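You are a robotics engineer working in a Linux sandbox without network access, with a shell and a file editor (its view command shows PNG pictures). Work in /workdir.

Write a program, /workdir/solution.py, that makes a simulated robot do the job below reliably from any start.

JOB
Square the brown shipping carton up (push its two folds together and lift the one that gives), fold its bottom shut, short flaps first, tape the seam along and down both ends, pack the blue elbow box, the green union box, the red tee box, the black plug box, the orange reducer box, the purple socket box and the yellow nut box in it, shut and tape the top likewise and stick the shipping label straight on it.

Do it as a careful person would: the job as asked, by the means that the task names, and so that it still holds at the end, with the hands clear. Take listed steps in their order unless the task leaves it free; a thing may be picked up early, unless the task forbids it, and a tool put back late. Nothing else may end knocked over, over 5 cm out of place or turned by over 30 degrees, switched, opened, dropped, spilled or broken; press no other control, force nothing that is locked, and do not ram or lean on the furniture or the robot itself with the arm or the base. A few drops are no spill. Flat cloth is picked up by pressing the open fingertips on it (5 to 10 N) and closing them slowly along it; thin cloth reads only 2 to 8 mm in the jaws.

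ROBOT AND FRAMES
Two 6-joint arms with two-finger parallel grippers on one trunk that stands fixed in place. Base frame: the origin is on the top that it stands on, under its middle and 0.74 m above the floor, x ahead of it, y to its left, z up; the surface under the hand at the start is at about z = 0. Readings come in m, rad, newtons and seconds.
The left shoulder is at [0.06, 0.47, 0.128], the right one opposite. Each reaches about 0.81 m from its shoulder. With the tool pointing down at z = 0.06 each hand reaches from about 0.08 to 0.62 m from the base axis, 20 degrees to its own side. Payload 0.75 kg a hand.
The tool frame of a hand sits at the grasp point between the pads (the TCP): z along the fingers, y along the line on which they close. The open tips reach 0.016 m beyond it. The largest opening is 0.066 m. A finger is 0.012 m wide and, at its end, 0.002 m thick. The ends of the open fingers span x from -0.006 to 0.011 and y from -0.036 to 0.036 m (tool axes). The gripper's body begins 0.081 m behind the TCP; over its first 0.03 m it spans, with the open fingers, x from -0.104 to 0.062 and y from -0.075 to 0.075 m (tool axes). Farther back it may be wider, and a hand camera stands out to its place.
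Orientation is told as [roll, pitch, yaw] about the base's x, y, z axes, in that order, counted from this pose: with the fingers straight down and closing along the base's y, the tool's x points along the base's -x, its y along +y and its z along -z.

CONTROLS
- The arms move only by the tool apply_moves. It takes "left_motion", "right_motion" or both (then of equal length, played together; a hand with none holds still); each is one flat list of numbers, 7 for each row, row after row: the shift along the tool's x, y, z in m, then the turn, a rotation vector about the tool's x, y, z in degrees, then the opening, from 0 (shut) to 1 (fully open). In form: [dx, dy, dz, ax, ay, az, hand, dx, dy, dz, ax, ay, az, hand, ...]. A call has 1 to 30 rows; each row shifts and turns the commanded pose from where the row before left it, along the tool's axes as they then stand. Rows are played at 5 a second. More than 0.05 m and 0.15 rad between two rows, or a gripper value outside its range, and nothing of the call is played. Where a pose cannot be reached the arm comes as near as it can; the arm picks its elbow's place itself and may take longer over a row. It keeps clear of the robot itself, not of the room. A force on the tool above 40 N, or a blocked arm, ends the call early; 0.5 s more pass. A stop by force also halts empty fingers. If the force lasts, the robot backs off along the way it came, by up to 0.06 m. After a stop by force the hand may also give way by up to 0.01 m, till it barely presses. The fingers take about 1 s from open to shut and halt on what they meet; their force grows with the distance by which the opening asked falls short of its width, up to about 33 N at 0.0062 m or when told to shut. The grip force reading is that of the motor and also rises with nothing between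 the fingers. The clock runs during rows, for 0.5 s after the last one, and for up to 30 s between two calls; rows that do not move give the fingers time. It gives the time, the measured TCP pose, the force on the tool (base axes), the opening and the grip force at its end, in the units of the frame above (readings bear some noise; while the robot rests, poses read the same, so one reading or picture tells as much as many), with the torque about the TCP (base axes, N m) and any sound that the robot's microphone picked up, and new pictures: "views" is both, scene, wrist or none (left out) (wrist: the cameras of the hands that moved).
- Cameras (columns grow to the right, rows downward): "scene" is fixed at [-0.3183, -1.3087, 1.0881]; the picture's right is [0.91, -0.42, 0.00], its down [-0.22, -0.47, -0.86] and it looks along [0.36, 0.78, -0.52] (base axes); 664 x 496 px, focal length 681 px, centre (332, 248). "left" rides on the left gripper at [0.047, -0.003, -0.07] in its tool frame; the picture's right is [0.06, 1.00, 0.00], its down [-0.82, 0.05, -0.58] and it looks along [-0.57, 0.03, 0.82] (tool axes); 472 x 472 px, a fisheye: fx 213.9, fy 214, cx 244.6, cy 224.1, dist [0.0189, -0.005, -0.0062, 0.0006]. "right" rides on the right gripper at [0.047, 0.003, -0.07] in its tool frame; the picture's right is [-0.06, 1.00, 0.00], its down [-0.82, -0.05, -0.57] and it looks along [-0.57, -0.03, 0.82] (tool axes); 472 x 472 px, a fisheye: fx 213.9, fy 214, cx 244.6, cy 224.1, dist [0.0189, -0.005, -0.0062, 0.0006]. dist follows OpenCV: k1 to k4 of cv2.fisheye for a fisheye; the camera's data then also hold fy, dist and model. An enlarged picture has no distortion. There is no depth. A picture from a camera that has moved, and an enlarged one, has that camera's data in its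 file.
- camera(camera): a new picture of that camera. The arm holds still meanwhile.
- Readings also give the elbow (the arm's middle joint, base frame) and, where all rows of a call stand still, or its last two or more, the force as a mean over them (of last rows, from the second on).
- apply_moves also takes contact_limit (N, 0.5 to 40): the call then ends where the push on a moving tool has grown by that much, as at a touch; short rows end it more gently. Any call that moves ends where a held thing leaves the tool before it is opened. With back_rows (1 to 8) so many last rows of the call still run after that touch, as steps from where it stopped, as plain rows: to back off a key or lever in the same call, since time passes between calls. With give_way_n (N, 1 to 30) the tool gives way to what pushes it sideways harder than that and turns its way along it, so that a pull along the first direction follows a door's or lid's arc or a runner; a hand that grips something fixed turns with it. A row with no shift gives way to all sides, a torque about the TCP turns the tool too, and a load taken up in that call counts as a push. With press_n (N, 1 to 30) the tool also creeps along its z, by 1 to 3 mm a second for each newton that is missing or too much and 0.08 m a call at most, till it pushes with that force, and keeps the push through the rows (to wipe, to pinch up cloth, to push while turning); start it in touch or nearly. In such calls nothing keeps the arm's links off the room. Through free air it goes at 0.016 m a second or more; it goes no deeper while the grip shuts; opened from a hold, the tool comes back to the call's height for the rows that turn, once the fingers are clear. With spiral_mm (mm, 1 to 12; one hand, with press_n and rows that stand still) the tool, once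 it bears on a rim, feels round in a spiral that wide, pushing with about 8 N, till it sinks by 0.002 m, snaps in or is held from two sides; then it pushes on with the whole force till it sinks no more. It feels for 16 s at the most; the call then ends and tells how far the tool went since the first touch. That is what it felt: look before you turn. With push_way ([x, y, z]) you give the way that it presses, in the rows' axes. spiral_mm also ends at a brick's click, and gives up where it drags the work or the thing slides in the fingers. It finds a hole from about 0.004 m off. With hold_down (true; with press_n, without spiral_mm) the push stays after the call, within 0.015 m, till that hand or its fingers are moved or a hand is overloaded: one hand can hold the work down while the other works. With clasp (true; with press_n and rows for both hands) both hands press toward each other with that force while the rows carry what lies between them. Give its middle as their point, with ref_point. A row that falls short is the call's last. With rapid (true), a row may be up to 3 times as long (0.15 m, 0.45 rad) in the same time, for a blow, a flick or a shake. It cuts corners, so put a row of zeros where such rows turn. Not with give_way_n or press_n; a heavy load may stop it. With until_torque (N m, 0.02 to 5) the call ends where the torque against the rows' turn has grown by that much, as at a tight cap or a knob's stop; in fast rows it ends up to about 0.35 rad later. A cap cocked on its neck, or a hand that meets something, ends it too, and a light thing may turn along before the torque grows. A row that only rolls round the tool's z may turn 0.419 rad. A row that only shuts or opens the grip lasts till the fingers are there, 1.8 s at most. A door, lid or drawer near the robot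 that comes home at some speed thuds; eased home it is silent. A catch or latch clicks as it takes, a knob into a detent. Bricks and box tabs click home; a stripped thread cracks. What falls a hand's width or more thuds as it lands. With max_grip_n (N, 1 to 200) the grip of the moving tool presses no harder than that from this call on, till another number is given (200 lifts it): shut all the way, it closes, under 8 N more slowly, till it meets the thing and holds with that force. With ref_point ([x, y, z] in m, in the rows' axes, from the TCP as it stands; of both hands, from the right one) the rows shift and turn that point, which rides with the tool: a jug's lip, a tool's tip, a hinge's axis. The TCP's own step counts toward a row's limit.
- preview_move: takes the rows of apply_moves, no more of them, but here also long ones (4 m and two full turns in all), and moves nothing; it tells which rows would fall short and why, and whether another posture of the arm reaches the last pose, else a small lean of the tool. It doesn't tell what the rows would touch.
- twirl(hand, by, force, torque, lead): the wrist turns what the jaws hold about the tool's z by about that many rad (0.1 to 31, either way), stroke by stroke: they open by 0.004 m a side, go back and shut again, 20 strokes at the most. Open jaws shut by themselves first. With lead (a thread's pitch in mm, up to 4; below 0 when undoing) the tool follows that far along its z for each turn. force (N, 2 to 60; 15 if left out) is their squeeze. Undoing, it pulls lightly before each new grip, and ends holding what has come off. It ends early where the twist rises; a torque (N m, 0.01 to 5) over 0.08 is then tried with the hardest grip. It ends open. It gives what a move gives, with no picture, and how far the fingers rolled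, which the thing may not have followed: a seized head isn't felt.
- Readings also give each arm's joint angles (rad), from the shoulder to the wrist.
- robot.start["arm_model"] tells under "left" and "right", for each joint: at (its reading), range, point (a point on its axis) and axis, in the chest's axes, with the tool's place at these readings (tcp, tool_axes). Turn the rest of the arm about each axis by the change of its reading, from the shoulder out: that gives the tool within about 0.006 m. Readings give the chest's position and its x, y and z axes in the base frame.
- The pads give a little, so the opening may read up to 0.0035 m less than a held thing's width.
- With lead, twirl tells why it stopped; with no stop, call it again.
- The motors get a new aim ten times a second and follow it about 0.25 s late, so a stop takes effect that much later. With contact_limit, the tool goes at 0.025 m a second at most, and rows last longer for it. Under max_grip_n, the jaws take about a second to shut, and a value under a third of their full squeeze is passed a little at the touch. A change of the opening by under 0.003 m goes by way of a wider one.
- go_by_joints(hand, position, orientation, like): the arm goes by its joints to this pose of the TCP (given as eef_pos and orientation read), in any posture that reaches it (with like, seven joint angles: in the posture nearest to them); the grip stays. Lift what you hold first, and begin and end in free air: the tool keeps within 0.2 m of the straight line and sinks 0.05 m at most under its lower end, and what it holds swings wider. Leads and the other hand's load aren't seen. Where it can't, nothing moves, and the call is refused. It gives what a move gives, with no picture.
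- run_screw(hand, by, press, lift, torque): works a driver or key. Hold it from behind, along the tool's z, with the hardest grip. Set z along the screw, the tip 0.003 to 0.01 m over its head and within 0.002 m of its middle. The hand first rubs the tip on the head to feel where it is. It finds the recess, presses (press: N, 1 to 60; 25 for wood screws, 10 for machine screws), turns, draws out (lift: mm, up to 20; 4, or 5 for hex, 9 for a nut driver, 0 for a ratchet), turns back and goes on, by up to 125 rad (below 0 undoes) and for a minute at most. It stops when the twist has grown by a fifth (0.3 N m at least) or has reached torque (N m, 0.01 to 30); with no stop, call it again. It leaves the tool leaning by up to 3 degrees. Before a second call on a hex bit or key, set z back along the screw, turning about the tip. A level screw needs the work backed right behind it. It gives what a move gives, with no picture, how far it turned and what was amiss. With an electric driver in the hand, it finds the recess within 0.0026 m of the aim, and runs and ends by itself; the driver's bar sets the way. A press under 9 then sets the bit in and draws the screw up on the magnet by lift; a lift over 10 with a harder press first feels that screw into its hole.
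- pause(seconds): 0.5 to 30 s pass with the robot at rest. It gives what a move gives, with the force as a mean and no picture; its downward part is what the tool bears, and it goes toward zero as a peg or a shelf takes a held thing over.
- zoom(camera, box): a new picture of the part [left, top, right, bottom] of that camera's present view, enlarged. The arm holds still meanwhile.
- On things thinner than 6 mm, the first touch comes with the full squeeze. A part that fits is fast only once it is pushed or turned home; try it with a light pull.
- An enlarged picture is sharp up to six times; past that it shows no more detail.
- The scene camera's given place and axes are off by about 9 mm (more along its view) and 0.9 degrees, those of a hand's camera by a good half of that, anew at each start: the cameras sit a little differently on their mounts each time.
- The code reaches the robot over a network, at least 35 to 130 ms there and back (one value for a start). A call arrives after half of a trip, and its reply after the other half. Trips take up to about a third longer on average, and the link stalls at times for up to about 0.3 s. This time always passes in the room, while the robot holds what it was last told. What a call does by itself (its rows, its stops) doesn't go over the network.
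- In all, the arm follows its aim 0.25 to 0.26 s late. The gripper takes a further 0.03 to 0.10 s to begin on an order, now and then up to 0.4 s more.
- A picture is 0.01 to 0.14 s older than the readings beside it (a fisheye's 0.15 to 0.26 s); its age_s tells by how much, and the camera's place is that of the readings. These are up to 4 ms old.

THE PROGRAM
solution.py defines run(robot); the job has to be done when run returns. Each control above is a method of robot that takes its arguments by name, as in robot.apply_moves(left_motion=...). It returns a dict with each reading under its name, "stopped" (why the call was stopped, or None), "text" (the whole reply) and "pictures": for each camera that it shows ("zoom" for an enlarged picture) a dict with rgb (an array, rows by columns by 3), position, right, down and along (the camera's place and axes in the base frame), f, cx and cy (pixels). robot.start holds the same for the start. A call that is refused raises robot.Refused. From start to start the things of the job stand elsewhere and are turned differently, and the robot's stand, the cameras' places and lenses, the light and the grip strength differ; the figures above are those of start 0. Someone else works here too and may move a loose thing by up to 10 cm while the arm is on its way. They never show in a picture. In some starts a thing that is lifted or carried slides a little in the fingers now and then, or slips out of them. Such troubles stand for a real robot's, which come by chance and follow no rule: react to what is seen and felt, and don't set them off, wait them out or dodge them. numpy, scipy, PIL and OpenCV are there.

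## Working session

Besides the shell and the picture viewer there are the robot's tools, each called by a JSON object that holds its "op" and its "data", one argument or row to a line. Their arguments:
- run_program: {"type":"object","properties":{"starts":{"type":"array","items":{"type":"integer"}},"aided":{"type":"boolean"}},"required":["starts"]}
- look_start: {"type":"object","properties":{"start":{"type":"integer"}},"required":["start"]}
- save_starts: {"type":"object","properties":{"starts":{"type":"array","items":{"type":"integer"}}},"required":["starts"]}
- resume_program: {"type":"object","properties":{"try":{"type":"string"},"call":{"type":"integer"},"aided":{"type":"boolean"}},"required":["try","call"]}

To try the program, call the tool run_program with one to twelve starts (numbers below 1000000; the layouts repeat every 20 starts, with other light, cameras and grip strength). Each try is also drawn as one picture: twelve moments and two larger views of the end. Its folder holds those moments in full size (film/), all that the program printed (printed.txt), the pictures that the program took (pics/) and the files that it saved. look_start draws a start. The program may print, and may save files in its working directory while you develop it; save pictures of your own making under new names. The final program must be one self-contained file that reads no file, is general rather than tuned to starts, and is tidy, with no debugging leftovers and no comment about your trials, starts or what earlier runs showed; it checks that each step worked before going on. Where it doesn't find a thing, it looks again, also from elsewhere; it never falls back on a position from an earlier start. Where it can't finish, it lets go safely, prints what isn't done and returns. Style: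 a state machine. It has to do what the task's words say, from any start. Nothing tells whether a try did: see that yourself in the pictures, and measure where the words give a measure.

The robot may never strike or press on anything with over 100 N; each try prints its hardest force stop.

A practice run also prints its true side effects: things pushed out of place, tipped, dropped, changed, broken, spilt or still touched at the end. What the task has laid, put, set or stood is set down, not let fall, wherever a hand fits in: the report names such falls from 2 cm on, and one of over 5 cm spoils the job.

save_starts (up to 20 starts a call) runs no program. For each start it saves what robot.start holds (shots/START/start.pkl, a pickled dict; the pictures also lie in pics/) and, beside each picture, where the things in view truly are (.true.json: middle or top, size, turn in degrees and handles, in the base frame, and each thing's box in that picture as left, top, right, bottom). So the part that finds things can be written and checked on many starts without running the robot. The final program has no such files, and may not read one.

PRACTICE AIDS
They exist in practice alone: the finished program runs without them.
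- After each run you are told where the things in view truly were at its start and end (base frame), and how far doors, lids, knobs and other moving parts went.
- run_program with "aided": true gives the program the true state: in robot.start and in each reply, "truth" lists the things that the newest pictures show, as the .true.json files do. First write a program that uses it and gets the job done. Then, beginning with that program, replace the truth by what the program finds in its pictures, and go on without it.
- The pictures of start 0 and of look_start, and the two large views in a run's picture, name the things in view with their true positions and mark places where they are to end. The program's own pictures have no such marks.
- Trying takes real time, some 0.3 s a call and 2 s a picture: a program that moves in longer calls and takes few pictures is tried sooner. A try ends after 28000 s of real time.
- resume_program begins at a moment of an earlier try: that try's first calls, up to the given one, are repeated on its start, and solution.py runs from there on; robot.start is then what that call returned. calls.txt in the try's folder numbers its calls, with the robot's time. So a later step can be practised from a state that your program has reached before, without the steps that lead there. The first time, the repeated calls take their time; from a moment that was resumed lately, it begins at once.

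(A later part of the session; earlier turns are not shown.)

```bash
cd /workdir; cat src/g_eyes.py src/h_handwork.py
```

```text
# ---------------------------------------------------------------- finding and following the things

UNMOVED = np.array([0.0003, 0.0003, 0, 0.2 * DEG, 0, 0])
JUST_FOUND = np.array([0.007, 0.007, 0.0004, 7 * DEG, 0.002, 0.002])
FOLDED_FLAT, FLAT_LEVEL = 2 * DEG, 0.0066
BOX_STANCES = ((BOX_SIZE[2] / 2, 0, 0), (BOX_SIZE[1] / 2, 90 * DEG, 0), (BOX_SIZE[0] / 2, 0, 89.5 * DEG))


def lying_carton(middle, yaw, skew):
    """The state of the carton on its front wall, with the flaps straight."""
    level = CARD + WIDTH / 2 * np.sin(skew)
    return np.r_[middle[:2], level, yaw, 90 * DEG, 0, skew, np.zeros(8)]


def shows_label(view, state):
    """Whether a box in this state would have a white label on a face that the camera sees."""
    R, steps = attitude(state), np.linspace(-0.7, 0.7, 6)
    eye = (view.p - state[:3]) @ R
    for axis in np.flatnonzero(np.abs(unit(eye)) > 0.3):
        face = np.insert(list(itertools.product(steps, steps)), axis, np.sign(eye[axis]), axis=1)
        brightness = view.sample(view.pixels(state[:3] + face * BOX_SIZE / 2 @ R.T)[None]).min(axis=2)
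        if (brightness > 0.55).mean() > 0.3:
            return True
    return False


class Eyes:
    """Takes pictures and keeps the estimate in step with them."""

    def __init__(self, robot, arms):
        self.robot, self.arms, self.belief = robot, arms, arms.belief
        self.white, self.whole = {}, {}
        self.tumbled, self.unsure, self.doubts = set(), set(), []
        self.stowed, self.floors = [], (0,)

    def view(self, camera, picture):
        if camera != "scene" and picture.get("model") == "fisheye":
            self.arms.settle(camera, picture)
        balls = np.vstack([self.arms.balls(h)[:ARM_BALLS - 1 if h == camera else LOAD.start] for h in HANDS])
        view = View(picture, camera, self.belief, balls, self.white.get(camera))
        self.white[camera] = view.white
        self.whole.setdefault(camera, view)
        return view

    def look(self, camera):
        return self.view(camera, self.robot.camera(camera=camera)["pictures"][camera])

    def close_up(self, point, radius, camera="scene"):
        """An enlarged picture of a ball of space."""
        whole = self.whole[camera]
        whole.place()
        half = np.minimum(whole.focal[0] * radius / norm(point - whole.p), whole.size[1] / 2) * whole.size / whole.size[1]
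        centre = np.clip(whole.pixels(np.asarray(point, float)), half, whole.size - half)
        box = np.round(np.r_[centre - half, centre + half]).astype(int).tolist()
        return self.view(camera, self.robot.zoom(camera=camera, box=box)["pictures"]["zoom"])

    def study(self, views, fingers=False, guesses=()):
        """Refine the whole estimate. What is not where it should be is searched for in the same pictures."""
        belief = self.belief
        names = [n for n in belief.things() if n in THINGS or fingers and n.split()[0] in [v.camera for v in views]]
        for name in names:
            if name in THINGS and name != "leaflet":
                belief.loosen(name, UNMOVED)
        before = belief.snapshot()
        match = fit_edges(views, names)
        lost = [n for n in names if match.denies(n) or n in ("carton", "gun") and match.flaws(n) or n == "carton" and guesses]
        lost = [n for n in lost if n not in self.stowed and n not in belief.holder]
        if lost:
            belief.restore(before)
            for name in lost:
                if not (self.seek_carton(views, guesses) if name == "carton" else self.seek(name, views)):
                    names.remove(name)
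                    self.unsure.add(name)
            match = fit_edges(views, names) if names else Match()
        self.unsure -= {name for name in names if match.confirms(name)}
        if match.confirms("carton"):
            self.doubts = []
        return match

    def trial(self, name, state, spread, views, alone=False):
        """How well a thing's outline can be fitted from one starting state; the estimate stays as it is."""
        belief = self.belief
        before, absent = belief.snapshot(), set(belief.absent)
        if alone:
            belief.cov[:] = 0
        belief.set(name, state, spread)
        seen, matched = fit_edges(views, [name], rounds=3).tally(name)
        fitted = belief[name].copy()
        belief.restore(before)
        belief.absent = absent
        for view in views:
            view.place()
        return Trial(matched - 0.8 * (seen - matched), matched >= max(10, 0.6 * seen), fitted)

    def over_carton(self, point):
        p, R = self.belief.pose("carton")
        return (np.abs((point - p) @ R)[:2] < (LENGTH / 2, WIDTH / 2)).all()

    def guesses(self, name, colours):
        """States in which a thing would explain a patch of its colour."""
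        if name in BOXES:
            stances = BOX_STANCES if name in self.tumbled else BOX_STANCES[:1]
            return [[(*p[:2], floor + z, yaw, roll, pitch) for z, roll, pitch in stances for yaw in np.arange(4) * np.pi / 4]
                    for floor in self.floors for p, area in colours.patches(name, floor + 0.022)
                    if 0.0005 < area < 0.007 and p[1] > -0.2 and (floor == 0 or self.over_carton(p))]
        if name == "carton":
            return [[lying_carton(p, yaw * DEG, FOLDED_FLAT) for yaw in (-120, -90, -60)]
                    for p, area in colours.patches("card", FLAT_LEVEL) if area > 0.008]
        if name == "feeder":
            return [[(*p[:2], FEEDER_SIZE[2] / 2, yaw * DEG, 0, 0) for yaw in (-130, -90, -50)]
                    for p, area in colours.patches("slate", 0.04) if 0.002 < area < 0.03]
        if name == "gun":
            turns = itertools.product(range(0, 360, 40), (0, 180)) if name in self.tumbled else [(-35, 0), (0, 0), (35, 0)]
            states = [np.array([0, 0, GUN_WIDTH / 2, yaw * DEG, roll * DEG, 0]) for yaw, roll in turns]
            return [[state + np.r_[(p - attitude(state) @ ROLL) * FLAT, 0, 0, 0] for state in states]
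                    for p, area in colours.patches("tape", 0.035) if 0.002 < area < 0.016]
        if name == "leaflet":
            return [[(x, y, 0, 0, 0, 30 * DEG) for x in (0.46, 0.54)] for y in (-0.03, 0.04, 0.11)]
        return []

    def seek(self, name, views):
        """Search each picture for a thing that rests on the bench. Tells whether it was found."""
        belief = self.belief
        if name in belief.holder or name not in THINGS:
            return False
        reach = {"carton": 0.09, "feeder": 0.05, "leaflet": 0.045}.get(name, 0.02)
        swing = (8 if name == "leaflet" else 22) * DEG
        spread = np.r_[JUST_FOUND, 0.002, np.full(8, 0.004)] if name == "carton" else JUST_FOUND
        anywhere = name not in belief or name in self.unsure or name in self.tumbled
        trials = []
        for view in views:
            colours = ColourMap(view, name)
            groups = [group for group in self.guesses(name, colours) if anywhere or norm(group[0][:2] - belief[name][:2]) < 0.18]
            found = [best_by_colour([colours], group, reach, swing) for group in groups[:8]]
            for state, support, _ in sorted(found, key=lambda f: -f[1] * f[2])[:3 if name == "black" else 2]:
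                if support > (0.1 if name == "leaflet" else 0.35):
                    for turned in (0, 45, 90, 135) if name in BOXES else (0,):
                        trial = self.trial(name, state + turned * DEG * np.eye(len(state))[3], spread, [view], alone=True)
                        if trial.good and (name != "black" or shows_label(view, trial.state)):
                            trials.append((trial, view))
        if trials:
            best, view = max(trials, key=lambda pair: pair[0].score)
            belief.set(name, best.state, spread)
            belief.tie(name, view.p, view.twists())
        return bool(trials)

    def seek_carton(self, views, guesses):
        """Search round the carton's expected state and some others, then for the flaps that do not fit."""
        belief = self.belief
        spread = np.maximum(belief.spread("carton"), np.r_[0.008, 0.008, 0, 4 * DEG, np.zeros(11)])
        starts = [belief["carton"].copy(), *guesses, *self.doubts]
        trials = [self.trial("carton", state, spread, views) for state in starts]
        if not max(trials, key=lambda t: t.score).good:
            maps = [ColourMap(view, "carton") for view in views]
            moved = [best_by_colour(maps, [state], 0.09, 25 * DEG)[0] for state in starts]
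            trials += [self.trial("carton", state, spread, views) for state in moved]
        best = max(trials, key=lambda t: t.score)
        before = belief.snapshot()
        belief.set("carton", best.state, spread)
        if belief["carton"][SKEW] > 45 * DEG and abs(belief["carton"][4]) < 20 * DEG:
            for flap in (FRONT, BACK, RIGHT, LEFT):
                self.seek_flap(views, flap)
            best = self.trial("carton", belief["carton"].copy(), belief.spread("carton"), views)
        if not best.good:
            belief.restore(before)
        return best.good

    def seek_flap(self, views, flap):
        """Try an upper flap at every angle, and take the best if it is clearly better than the expected one."""
        state = self.belief["carton"]

        def support(angle):
            state[UPPER + flap], total = angle, 0.0
            for view in views:
                outline = Outline(view, ["carton"], only=4 + flap)
                if len(outline.point):
                    offsets, strength, hidden = outline.search(8)
                    near = np.abs(offsets) < 1 + 0.003 * view.focal[0] / outline.dist[:, None]
                    met = ((strength > 0.15) & near).any(axis=1)
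                    total += met.sum() - 0.7 * (~met & ~hidden & ~outline.alike).sum()
            return total

        expected = state[UPPER + flap]
        angles = np.r_[expected, np.arange(-70, 96, 5) * DEG]
        scores = np.array([support(angle) for angle in angles])
        state[UPPER + flap] = expected
        if scores.max() > max(scores[0], 0) + 8:
            self.belief.set("carton", [angles[scores.argmax()]], [4 * DEG], first=UPPER + flap)


Trial = collections.namedtuple("Trial", "score good state")


# ---------------------------------------------------------------- what all the skills share

BENCH_MIDDLE = np.array([0.3, 0.0, 0.0])


def vantage(target, azimuth, pitch, distance, roll=0.0, opening=FULL_OPENING):
    """The pose from which a hand's camera sees a point just clear of the fingers."""
    sight = heading(azimuth, pitch)
    R = rot(sight * roll * DEG) @ frame(sight, heading(azimuth + 90)) @ turn(1, 15 * DEG)
    return Pose(target - distance * sight - R @ CAMERA_AT["left"], R, opening)


def rolled(R, flip):
    return R @ HALF_ROLL if flip else R


class Script:
    """Named stages of poses for one or both hands."""

    def __init__(self, arms, stages, variants):
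        self.arms, self.stages, self.variants = arms, stages, variants

    def run(self, *names, step=0.012, slack=None):
        """Play stages; slack is how far a hand may be held back at the end of each before it counts as jammed."""
        for name in names:
            paths = {h: stages[name] for h, stages in self.stages.items() if stages.get(name)}
            self.arms.follow(step=step, **paths)
            if slack and max(norm(self.arms.held_back(h)) for h in paths) > slack:
                raise Trouble(f"a hand jammed at '{name}'")


class Handwork:
    def __init__(self, robot):
        self.robot, self.belief = robot, Belief()
        self.arms = Arms(robot, self.belief)
        self.eyes = Eyes(robot, self.arms)

    def open_to(self, openings):
        changed = {h: opening for h, opening in openings.items()
                   if abs(opening - self.arms.opening[h]) > 0.001 and not self.belief.held_by(h)}
        if changed:
            self.arms.grip(**changed)

    def go(self, choices):
        """Travel to the first poses of the choices. An idle arm that is in the way steps aside."""
        self.open_to({h: choice.option[1][0].opening for h, choice in choices.items()})
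        pace = 0.6 if "gun" in self.belief.holder or "label" in self.belief.holder else 1.0
        goals = {h: choice.start for h, choice in choices.items()}
        for h, choice in choices.items():
            if OTHER[h] not in choices:
                room = Room(self.arms, h)
                if ball_gaps(room.balls(choice.postures, choice.openings), room.other).min() < 0.05:
                    self.rest(OTHER[h])
        try:
            self.arms.travel(pace, **goals)
        except NoPath:
            self.rest(*HANDS)
            self.arms.travel(pace, **goals)

    def rest(self, *hands):
        """Bring hands out of the way, each over its own side of the bench."""
        for h in hands:
            spots = [(0.01 * k, [Pose(np.array([x, y * SIDE[h], z]), turn(1, -lean * DEG) @ FINGERS_DOWN, self.arms.opening[h])])
                     for k, (z, x, y, lean) in enumerate(itertools.product((0.24, 0.3), (0.36, 0.3), (0.42, 0.36), (20, 45)))]
            choice = self.arms.choose({h: spots}, other=False)[h]
            self.arms.travel(0.6 if self.belief.held_by(h) else 1.0, **{h: choice.start})

    def face(self, target, hands, attempt=0, distance=0.3, pitch=45):
        """Turn hand cameras on a point, from another side at each attempt."""
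        options = {}
        for h in hands:
            bearing = azimuth_of(target - SHOULDER[h]) + (0, 30, -30, 55)[attempt % 4] * SIDE[h]
            options[h] = [(abs(aside) / 200 + abs(steeper) / 150 + abs(share - 1),
                           [vantage(target, bearing + aside, min(88, pitch + steeper), share * distance)])
                          for aside in (0, -25, 25, -55, 55) for steeper in (0, 15, -15, 35) for share in (1, 0.8, 1.2)]
        self.go(self.arms.choose(options, other=False))

    def glance(self, name, hands, guesses=()):
        """Look at a thing from where the hands are, and with the scene camera."""
        radius = 0.24 if name in ("carton", "gun") else 0.14
        views = [self.eyes.look(h) for h in hands] + [self.eyes.close_up(self.belief.pose(name)[0], radius)]
        return self.eyes.study(views, guesses=guesses)

    def inspect(self, name, hands=HANDS, guesses=(), pitch=45):
        """Step back and look a thing over; if it does not show, look from elsewhere."""
        for attempt in range(4):
            target = self.belief.pose(name)[0]
            self.face(target + 0.3 * target[2] * Z, hands, attempt, pitch=pitch)
            match = self.glance(name, hands, guesses)
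            if match.confirms(name):
                return match
            self.eyes.tumbled.add(name)
            if name != "carton" and attempt and self.search(name):
                return self.glance(name, hands)
        raise Trouble(f"the {name} is not to be seen")

    def search(self, name):
        """Look the whole bench over for a thing."""
        spots = [np.array([x, y, 0.0]) for y in (0.38, 0.15, -0.2, -0.42) for x in (0.08, 0.25, 0.48)]
        usual = self.belief.pose(name)[0] if name in self.belief else np.array([0.3, 0.35 if name in BOXES else -0.3, 0])
        if self.seen(name, "scene"):
            return True
        for spot in sorted(spots, key=lambda spot: norm(spot - usual)):
            hand = "left" if spot[1] > 0 else "right"
            hand = OTHER[hand] if self.belief.held_by(hand) else hand
            try:
                self.face(spot, [hand], pitch=60)
            except Trouble:
                continue
            if self.seen(name, hand):
                return True
        return False

    def seen(self, name, camera):
        views = [self.eyes.look(camera)]
        return self.eyes.seek(name, views) and self.eyes.study(views).confirms(name)

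    def options(self, maker, variants):
        """Options for Arms.choose from a maker of stages; the two hands' stages are padded to equal length."""
        made = {h: [(cost, maker(h, *variant), variant) for cost, *variant in variants[h]] for h in variants}
        samples = [made[h][0][1] for h in made]
        lengths = {name: max(len(stages.get(name, ())) for stages in samples) for name in max(samples, key=len)}

        def flatten(stages):
            poses = []
            for name, length in lengths.items():
                poses += stages.get(name, [])
                poses += poses[-1:] * (length - len(stages.get(name, ())))
            return poses

        return {h: [(cost, flatten(stages), variant) for cost, stages, variant in made[h]] for h in made}

    def score(self, maker, variants, ignore=(), touch=()):
        """How well the best of the variants suits the arms; -1 if none does."""
        try:
            return min(choice.score for choice in self.arms.choose(self.options(maker, variants), ignore, touch, False).values())
        except Trouble:
            return -1

    def easiest(self, maker, alternatives, ignore=(), touch=()):
        return max(alternatives, key=lambda variants: self.score(maker, variants, ignore, touch))

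    def script(self, maker, variants):
        return Script(self.arms, {h: maker(h, *variant) for h, variant in variants.items()}, variants)

    def prepare(self, name, maker, variants, ignore=(), touch=None):
        """Choose how the hands work on a thing, go to the first poses, and aim anew after a last look.

        The maker gives a hand's stages for a variant; variants lists (cost, *variant) for each hand.
        """
        for _ in range(4):
            choices = self.arms.choose(self.options(maker, variants), ignore, touch or [name], other=False)
            self.go(choices)
            p, R = self.belief.pose(name)
            self.glance(name, list(variants))
            now_p, now_R = self.belief.pose(name)
            if name in self.eyes.unsure:
                self.inspect(name, list(variants))
            elif norm(now_p - p) < 0.015 and norm(rotvec(R.T @ now_R)) < 8 * DEG:
                return self.script(maker, {h: choice.option[2] for h, choice in choices.items()})
        raise Trouble(f"the {name} does not stay in one place")

    def withdraw(self, hand, distance=0.07):
        """Draw a hand back from whatever it is at, by the first way that the arm can go."""
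        pose = self.arms.pose(hand)
        back = -pose.R[:, 2]
        for share, way in itertools.product((1, 0.5), (back + 0.7 * Z, Z, back)):
            try:
                return self.arms.follow(must=False, **{hand: [Pose(pose.p + share * distance * unit(way))]})
            except Trouble:
                continue
        return False

    def bear_down(self, hands, depth, least=0.012):
        """Lower fingertips that are near a surface until their aim lies this deep in it."""
        for _ in range(4):
            lacking = {h: depth - self.arms.held_back(h)[2] for h in hands}
            if max(abs(value) for value in lacking.values()) < 0.0013:
                return
            self.arms.follow(step=0.004, **{h: [Pose(self.arms.pose(h).p - np.clip(value, -least, least) * Z)]
                                            for h, value in lacking.items()})
```

```bash
cd /workdir; cat src/l_flaps.py src/m_tape.py src/y_job.py
```

```text
# ---------------------------------------------------------------- folding the flaps

END, HALF = (LENGTH + CARD) / 2, (WIDTH + CARD) / 2
OWN_LONG = {"left": BACK, "right": FRONT}
UPPER_FLAPS = [("carton", 4 + flap) for flap in range(4)]
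CREASED, TUCKED, SPRUNG_BACK, SPLAYED = 46, 86, 51, -47


def swung(fold, radius, offset):
    """How far inward and up from its hinge a point lies that is offset toward a folded flap's outer face."""
    s, c = np.sin(fold * DEG), np.cos(fold * DEG)
    return radius * s - offset * c, radius * c + offset * s


class Site:
    """A hand's frame at the standing carton: s runs along the seam, w across it, z up from the carton's middle.

    The right hand's frame is turned half round, so each hand has its own short flap at -s and its own long one at +w.
    """

    def __init__(self, state, hand):
        self.middle, self.R = state[:3].copy(), turn(2, state[3] + (hand == "right") * np.pi)

    def point(self, s, w, z):
        return self.middle + self.R @ [s, w, z]

    def top(self, s, w, height=0.0):
        """A point over the shut flaps."""
        return self.point(s, w, LONG_HINGE + CARD / 2 + height)

    def axes(self, azimuth, pitch, roll=0.0):
        return self.R @ turn(2, azimuth * DEG) @ turn(1, pitch * DEG) @ turn(0, roll * DEG) @ frame(X, Y)

    def by_short(self, inward, up, w):
        return self.point(inward - END, w, SHORT_HINGE + 0.001 + up)

    def by_long(self, inward, up, s):
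        return self.point(s, HALF - inward, LONG_HINGE + up)


class Folding(Squaring):
    def site(self, hand):
        return Site(self.belief["carton"], hand)

    def folds(self):
        """The folds of the upper long and short flaps, in degrees."""
        upper = self.belief["carton"][UPPER:LOWER] / DEG
        return upper[[FRONT, BACK]], upper[[RIGHT, LEFT]]

    def expect_flaps(self, long=None, short=None, doubt=6, shift=0.005):
        """The flaps are about to be worked on and should end at these folds."""
        self.eyes.doubts = [self.belief["carton"].copy()]
        self.belief.loosen("carton", carton_noise(shift, 500 * shift, 400 * shift))
        for flap, fold in enumerate((long, short) * 2):
            if fold is not None:
                self.belief.set("carton", [fold * DEG], [doubt * DEG], first=UPPER + flap)

    def review(self, hands=HANDS):
        """Look at the carton from where the hands have left it, and from farther off if that is not enough."""
        if not self.glance("carton", hands).confirms("carton"):
            self.inspect("carton", hands)

    def creasing(self, hand, flip, azimuth, pitch):
        site = self.site(hand)
        R = site.axes(azimuth, pitch, 180 * flip)
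        w = -np.clip((90 - self.belief["carton"][SKEW] / DEG) * 0.002, -0.012, 0.012)
        first = min(0, self.folds()[1].min())

        def at(fold, offset=0.005, radius=0.058):
            return tip_pose(site.by_short(*swung(fold, radius, offset), w), R, 0.0)

        return {"hover": [at(first, 0.03, 0.083)], "meet": [at(first, 0.02)],
                "fold": [at(fold) for fold in (first, 15, 30, 45, 60)], "press": [at(75), at(92)],
                "leave": [at(70), at(45), at(10, 0.012, 0.08), at(-10, 0.025, 0.11)]}

    def crease_short(self):
        """Fold both short flaps down once; that makes them supple and squares the walls."""
        variants = [(abs(azimuth + 8) / 100 + abs(pitch - 45) / 60, flip, azimuth, pitch)
                    for flip in (0, 1) for azimuth in (0, -10, -20) for pitch in (45, 52)]
        script = self.prepare("carton", self.creasing, dict.fromkeys(HANDS, variants), UPPER_FLAPS)
        self.expect_flaps(short=CREASED)
        script.run("meet", "fold", "press", step=0.01, slack=0.022)
        script.run("leave", step=0.018)
        self.review()

    def bending(self, hand, flip, azimuth, pitch, goal):
        site = self.site(hand)
        R = site.axes(azimuth, pitch, 180 * flip)
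        first = self.belief["carton"][UPPER + OWN_LONG[hand]] / DEG
        way = 1 if goal > self.folds()[0].mean() else -1
        s = -0.03 * ramp(max(first, goal), 10, 40)
        beside = min(HALF, swung(first, FLAP, 0)[0] - 0.025 * way)
        rest = goal - way * min(45, 0.5 * abs(goal) + 22)

        def at(fold, radius=0.057):
            return tip_pose(site.by_long(*swung(fold, radius, 0.004 * way), s), R, 0.0)

        def level(inward, up):
            return tip_pose(site.by_long(inward, up, s), R, 0.0)

        return {"hover": [level(beside, 0.11)], "meet": [level(beside, swung(first, 0.057, 0.004 * way)[1])],
                "bend": [at(fold) for fold in np.linspace(first, goal, 8)],
                "leave": [at((goal + rest) / 2), at(rest), level(swung(rest, FLAP, 0)[0] - 0.012 * way, 0.12)]}

    def bend_long(self, goal, rest, hold=0.5):
        """Push both long flaps, outward or inward, to a fold from which they spring back to rest."""
        variants = [(abs(azimuth + 19) / 100 + abs(pitch - 55) / 60, flip, azimuth, pitch, goal)
                    for flip in (0, 1) for azimuth in (-19, -8, -30) for pitch in (55, 48, 62)]
        script = self.prepare("carton", self.bending, dict.fromkeys(HANDS, variants), UPPER_FLAPS)
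        self.expect_flaps(long=rest)
        script.run("meet", "bend", step=0.01, slack=0.025)
        self.arms.pause(hold)
        script.run("leave", step=0.016)
        self.review()

    def shutting(self, hand, flip, azimuth, pitch):
        """The open fingers straddle a long flap. The inner one holds the short flap down while the outer one
        starts the long flap over it; then the inner one swings out round the long flap's edge."""
        site = self.site(hand)
        leaning = min(0, self.belief["carton"][UPPER + OWN_LONG[hand]])
        w, rolled_by = HALF - max(0.014, 0.028 + FLAP * np.sin(leaning)), 52

        def finger(point, which, roll, opening):
            R = site.axes(azimuth, pitch, roll)
            return tip_pose(point + which * (opening / 2 + 0.0015) * R[:, 1], rolled(R, flip), opening)

        def inner(fold, w):
            return finger(site.by_short(*swung(fold, 0.055, 0.004), w), 1, rolled_by, FULL_OPENING)

        reach = (FULL_OPENING + 0.003) * site.axes(azimuth, pitch, rolled_by)[:, 1] @ site.R
        s = 0.055 - END + reach[0]

        def outer(fold, roll, opening, radius=0.044):
            return finger(site.by_long(*swung(fold, radius, 0.003), s), -1, roll, opening)

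        return {"hover": [finger(site.by_short(-0.012, 0.066, w), 1, rolled_by, FULL_OPENING)],
                "short": [inner(fold, w) for fold in (35, 50, 65, 80, 97)],
                "start": [inner(97, HALF - 0.028 - reach[1])],
                "swing": [outer(*step) for step in ((42, 35, 0.046), (43, 15, 0.038), (44, -5, 0.035), (46, -25, 0.038),
                                                    (49, -42, 0.042), (53, -55, 0.042))],
                "close": [outer(53, -55, opening) for opening in (0.028, 0.014, 0.0, 0.0)],
                "long": [outer(fold, roll, 0.0) for fold, roll in ((62, -38), (76, -25), (90, -15), (101, -15))],
                "leave": [outer(70, -15, 0.0), outer(45, -15, 0.0), outer(10, -15, 0.0, 0.1)]}

    STRADDLES = dict.fromkeys(HANDS, [(abs(azimuth) / 40 + abs(pitch - 38) / 30, flip, azimuth, pitch)
                                      for flip in (0, 1) for azimuth in (0, -6, 6) for pitch in (38, 43)])

    def shut(self):
        script = self.prepare("carton", self.shutting, self.STRADDLES, UPPER_FLAPS)
        self.expect_flaps(long=SPRUNG_BACK, short=TUCKED, shift=0.007)
        script.run("hover", "short", step=0.01, slack=0.022)
        script.run("start", step=0.006, slack=0.025)
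        script.run("swing", "close", "long", step=0.012, slack=0.03)
        self.arms.pause(15)
        script.run("leave", step=0.016)
        self.review()

    def folded(self):
        """Whether the upper flaps lie shut as far as they will without tape."""
        long, short = self.folds()
        return short.min() > 70 and long.min() > 42

    def fold_next(self, round_):
        """Do whatever the upper flaps need next."""
        long, short = self.folds()
        if short.min() > 70 and long.min() > 25:
            self.bend_long(100, SPRUNG_BACK, hold=25)
        elif long.max() > 4:
            self.bend_long(-22, -4)
        elif long.min() < -12:
            self.bend_long(12 + 2 * round_, -5)
        elif short.min() < 35:
            self.crease_short()
        else:
            self.shut()


# ---------------------------------------------------------------- taping

GUN_GRIP, GUN_OPENING, HANDLE = np.array([-0.053, -0.017, 0]), 0.046, 0.024
GUN_IN_HAND = turn(1, 25 * DEG) @ FINGERS_DOWN @ HALF_ROLL
GUN_HELD = as_state(-GUN_IN_HAND.T @ GUN_GRIP, GUN_IN_HAND.T)
GUN_UPRIGHT = np.column_stack([-Z, X, -Y])
GUN_TURNS = [(abs(turned) / 40 + 0.2 * (tip < 0), turned, tip) for turned in (0, 4, -4, 8, -8, 13, -13) for tip in (40, -40)]


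class Taping(Folding):
    def gun_grip(self, hand, turned, tip):
        """Take the lying gun by its handle. It is tipped onto its edge at once, where its weight cannot twist it."""
        p, G = self.belief.pose("gun")
        R, point = turn(2, turned * DEG) @ G @ GUN_IN_HAND, p + G @ GUN_GRIP
        return {"hover": [Pose(point - 0.1 * R[:, 2], R, GUN_OPENING)],
                "down": [Pose(point - back * R[:, 2], R, GUN_OPENING) for back in (0.04, 0)],
                "lift": self.gun_lift(Pose(point, R, 0.0), G, tip)}

    @staticmethod
    def gun_lift(pose, G, tip):
        tipped = rot(G[:, 0] * tip * DEG) @ rot(np.sign(G[2, 2]) * G[:, 1] * 8 * DEG) @ pose.R
        return [Pose(pose.p + 0.004 * Z, pose.R, 0.0), Pose(pose.p + 0.06 * Z, tipped, 0.0), Pose(pose.p + 0.14 * Z, tipped, 0.0)]

    def pick_gun(self):
        arms, belief = self.arms, self.belief
        self.inspect("gun", ["right"])
        script = self.prepare("gun", self.gun_grip, {"right": GUN_TURNS})
        if "gun" not in self.dropped and (self.gun_home is None or norm(belief.pose("gun")[0] - self.gun_left_at) > 0.025):
            self.gun_home = belief.pose("gun")
        script.run("down", step=0.015, slack=0.008)
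        arms.grip(right=0.0)
        if not HANDLE - 0.006 < arms.width("right") < HANDLE + 0.003:
            arms.grip(right=GUN_OPENING)
            belief.loosen("gun", JUST_FOUND)
            raise Trouble("the gun's handle was missed")
        arms.hold("gun", "right", np.zeros(6))
        belief.set("gun", GUN_HELD, [0.003, 0.0005, 0.002, 0.004, 0.01, 0.01])
        script.run("lift", step=0.015)

    def doubt_gun(self, angle):
        """The gun can pivot between the pads."""
        state = self.belief["gun"]
        self.belief.loosen("gun", [0.002, 0, 0.002])
        self.belief.stretch("gun", np.r_[cross(Y, state[:3]), 0, 0, 1] * angle * DEG)

    def gun_return(self, hand, turned, tip):
        p, G = self.gun_home
        G = turn(2, turned * DEG) @ G
        place = self.holding("gun", p, G)
        lift = self.gun_lift(place, G, tip)
        return {"hover": lift[2:], "down": lift[1::-1] + [place], "open": [place._replace(opening=GUN_OPENING)] * 2,
                "leave": [Pose(place.p - 0.1 * place.R[:, 2], place.R, GUN_OPENING)]}

    def put_gun_back(self):
        belief = self.belief
        choices = self.arms.choose(self.options(self.gun_return, {"right": GUN_TURNS}), other=False)
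        self.go(choices)
        self.doubt_gun(6)
        self.glance("gun", ["right"])
        turned, tip = choices["right"].option[2]
        script = self.script(self.gun_return, {"right": (turned, tip)})
        script.run("down", step=0.015)
        belief.let_go("gun", JUST_FOUND)
        belief.set("gun", as_state(self.gun_home[0], turn(2, turned * DEG) @ self.gun_home[1]), JUST_FOUND)
        script.run("open", "leave", step=0.02)
        if not self.glance("gun", ["right"]).confirms("gun"):
            self.inspect("gun", ["right"])
        self.gun_left_at = belief.pose("gun")[0]
        self.dropped.discard("gun")

    def stroking(self, hand, flip=0, azimuth=0, aside=0, pitch=45):
        """The roller runs up the far end, along the seam and down the near end, where the blade cuts the tape.
        The left hand first holds the flaps shut, and then the carton down."""
        site = self.site("left")
        if hand == "right":
            def at(s, z, tilt=0):
                G = site.R @ turn(1, -tilt * DEG) @ GUN_UPRIGHT
                return self.holding("gun", site.top(s, 0, ROLLER_RADIUS + 0.001 + z) - G @ ROLLER, G)

            return {"hover": [at(0.17, 0.06)], "hold": [], "lower": [at(0.15, 0), at(0.141, -0.052)],
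                    "touch": [at(0.126, -0.052), at(0.104, -0.052)], "climb": [at(0.106, -0.02), at(0.112, -0.006)],
                    "edge": [at(0.112, 0.003), at(0.1, 0), at(0.075, -0.012)], "aside": [],
                    "along": [at(-0.08, -0.012)], "anchor": [],
                    "over": [at(-0.105, -0.012, 12), at(-0.12, -0.011, 18)],
                    "tilt": [at(-0.127, -0.013, 28), at(-0.125, -0.016, 42), at(-0.116, -0.022, 55)],
                    "down": [at(-0.11, -0.04, 56), at(-0.11, -0.07, 56)],
                    "cut": [at(-0.11, -0.07, 34), at(-0.135, -0.06, 30), at(-0.14, 0.04, 20)],
                    "leave": [at(-0.12, 0.09, 5)]}
        first = np.clip(self.folds()[0].min(), 42, 90)

        def across(fold, lift=0.0):
            inward, up = swung(fold, 0.055, 0.003)
            return tip_pose(site.by_long(HALF, up + lift + 0.005, 0), site.axes(azimuth, 60, 180 * flip),
                            min(FULL_OPENING, 2 * (HALF - inward) - 0.003))

        def beside(z, out=0.0):
            return tip_pose(site.top(0.02, 0.058 + out, z), site.axes(aside, pitch, 180 * flip), 0.0)

        return {"hover": [across(first, 0.05)],
                "hold": [across(first, 0.01), across(first), across((first + 90) / 2), across(90), across(90, -0.012)],
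                "aside": [across(90, 0.02), across(90, 0.06), beside(0.06, 0.025)],
                "anchor": [beside(0.02), beside(-0.013)], "leave": [beside(0.06, 0.025)]}

    STROKES = {"right": [(0,)], "left": [(abs(azimuth) / 150 + abs(aside + 50) / 150 + (pitch - 45) / 150, flip, azimuth, aside, pitch)
                                         for flip in (0, 1) for azimuth in (0, -12) for aside in (-50, -65, -35) for pitch in (45, 57)]}

    def tape(self):
        arms = self.arms
        self.doubt_gun(8)
        script = self.prepare("carton", self.stroking, self.STROKES, UPPER_FLAPS)
        self.expect_flaps(long=90, short=89, doubt=1, shift=0.006)
        script.run("hold", step=0.01, slack=0.02)
        script.run("lower", step=0.02, slack=0.015)
        arms.heard = ""
        script.run("touch", "climb", "edge", step=0.008)
        script.run("aside", step=0.02)
        script.run("along", "anchor", "over", "tilt", "down", step=0.008)
        script.run("cut", step=0.016)
        script.run("leave", step=0.02)
        self.review()
        if "rip" not in arms.heard or "snap" not in arms.heard or self.folds()[0].min() < 80:
            raise Trouble("the tape did not take")


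# ---------------------------------------------------------------- the job

class Job(Labelling):
    """A state machine: each state does one step, checks it, and names the next state."""

    TRIES = 5

    def __init__(self, robot):
        super().__init__(robot)
        self.state, self.failures, self.rounds = "survey", collections.Counter(), 0
        self.side, self.taped, self.dropped = "bottom", set(), set()
        self.packed, self.goal_place = self.eyes.stowed, WORK_PLACE
        self.gun_home = self.gun_left_at = None

    def do_survey(self):
        self.survey()
        return "make_room"

    def do_make_room(self):
        self.goal_place = self.best_place(("fold", "tape"), False, boxes=())
        self.make_room()
        return "square"

    def do_square(self):
        self.square()
        return "stand_up"

    def do_stand_up(self):
        self.stand_up()
        return "fold"

    def do_fold(self):
        self.rounds += 1
        if self.rounds > 14:
            raise Trouble("the flaps do not stay folded")
        if self.folded():
            self.suit_carton_to("tape")
            return "take_gun"
        self.suit_carton_to("fold", "tape")
        self.fold_next(self.rounds)
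        return "fold"

    def do_take_gun(self):
        self.pick_gun()
        return "return_gun" if self.side in self.taped else "tape"

    def do_tape(self):
        if "gun" not in self.belief.holder:
            return "take_gun"
        self.tape()
        self.taped.add(self.side)
        return "return_gun"

    def do_return_gun(self):
        if "gun" not in self.belief.holder:
            return "take_gun"
        self.put_gun_back()
        return "turn_over" if self.side == "bottom" else "take_label"

    def do_turn_over(self):
        if not self.upright():
            self.goal_place = self.best_place(("fold", "tape"), True)
            self.carry_carton((1, -1))
            return "turn_over"
        self.side, self.rounds = "top", 0
        self.eyes.floors = (0, CARTON_FLOOR, CARTON_FLOOR + BOX_SIZE[2])
        return "splay"

    def do_splay(self):
        self.suit_carton_to("fold", "tape")
        self.bend_long(-85, SPLAYED, hold=10)
        if self.folds()[0].max() > -30:
            raise Trouble("the long flaps do not stay open")
        self.rest("right")
        return "pack"

    def do_pack(self):
        name = next((name for name in BOXES if name not in self.packed), None)
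        if name is None:
            self.belief.absent.update(BOXES)
            return "fold"
        if not self.in_carton(name):
            self.pack_box(name)
        if self.in_carton(name):
            self.packed.append(name)
            self.failures.pop(self.task(), None)
        return "pack"

    def do_take_label(self):
        self.pick_label()
        return "stick_label"

    def do_stick_label(self):
        self.stick_label()
        return "finish"

    def do_finish(self):
        self.rest(*HANDS)
        self.inspect("label")
        self.rest(*HANDS)
        return "done"

    def task(self):
        return f"{self.state} ({self.side})"

    def lose(self, name):
        """A thing has fallen; it may lie anywhere, any way up."""
        hand = self.belief.holder[name]
        self.belief.let_go(name, JUST_FOUND)
        self.belief[name][2] = min(self.belief[name][2], 0.03)
        self.dropped.add(name)
        self.eyes.unsure.add(name)
        self.eyes.tumbled.add(name)
        self.arms.grip(**{hand: FULL_OPENING})

    def recover(self):
        """Get the hands clear after trouble, and doubt what they may have pushed."""
        for h in HANDS:
            if Room(self.arms, h).gaps(self.arms.posture(h))[0] < 0.02:
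                self.withdraw(h)
        if "carton" in self.belief:
            self.belief.loosen("carton", carton_noise(0.005, 3))

    def step(self):
        try:
            self.state = getattr(self, "do_" + self.state)()
        except (Trouble, self.robot.Refused) as trouble:
            self.failures[self.task()] += 1
            print(f"{self.task()}: {trouble}")
            if isinstance(trouble, Slipped):
                self.lose(trouble.name)
            self.recover()
            if self.failures[self.task()] >= self.TRIES:
                print("Not done:", self.state)
                self.state = "done"

    def run(self):
        while self.state != "done":
            self.step()


def run(robot):
    Job(robot).run()
```

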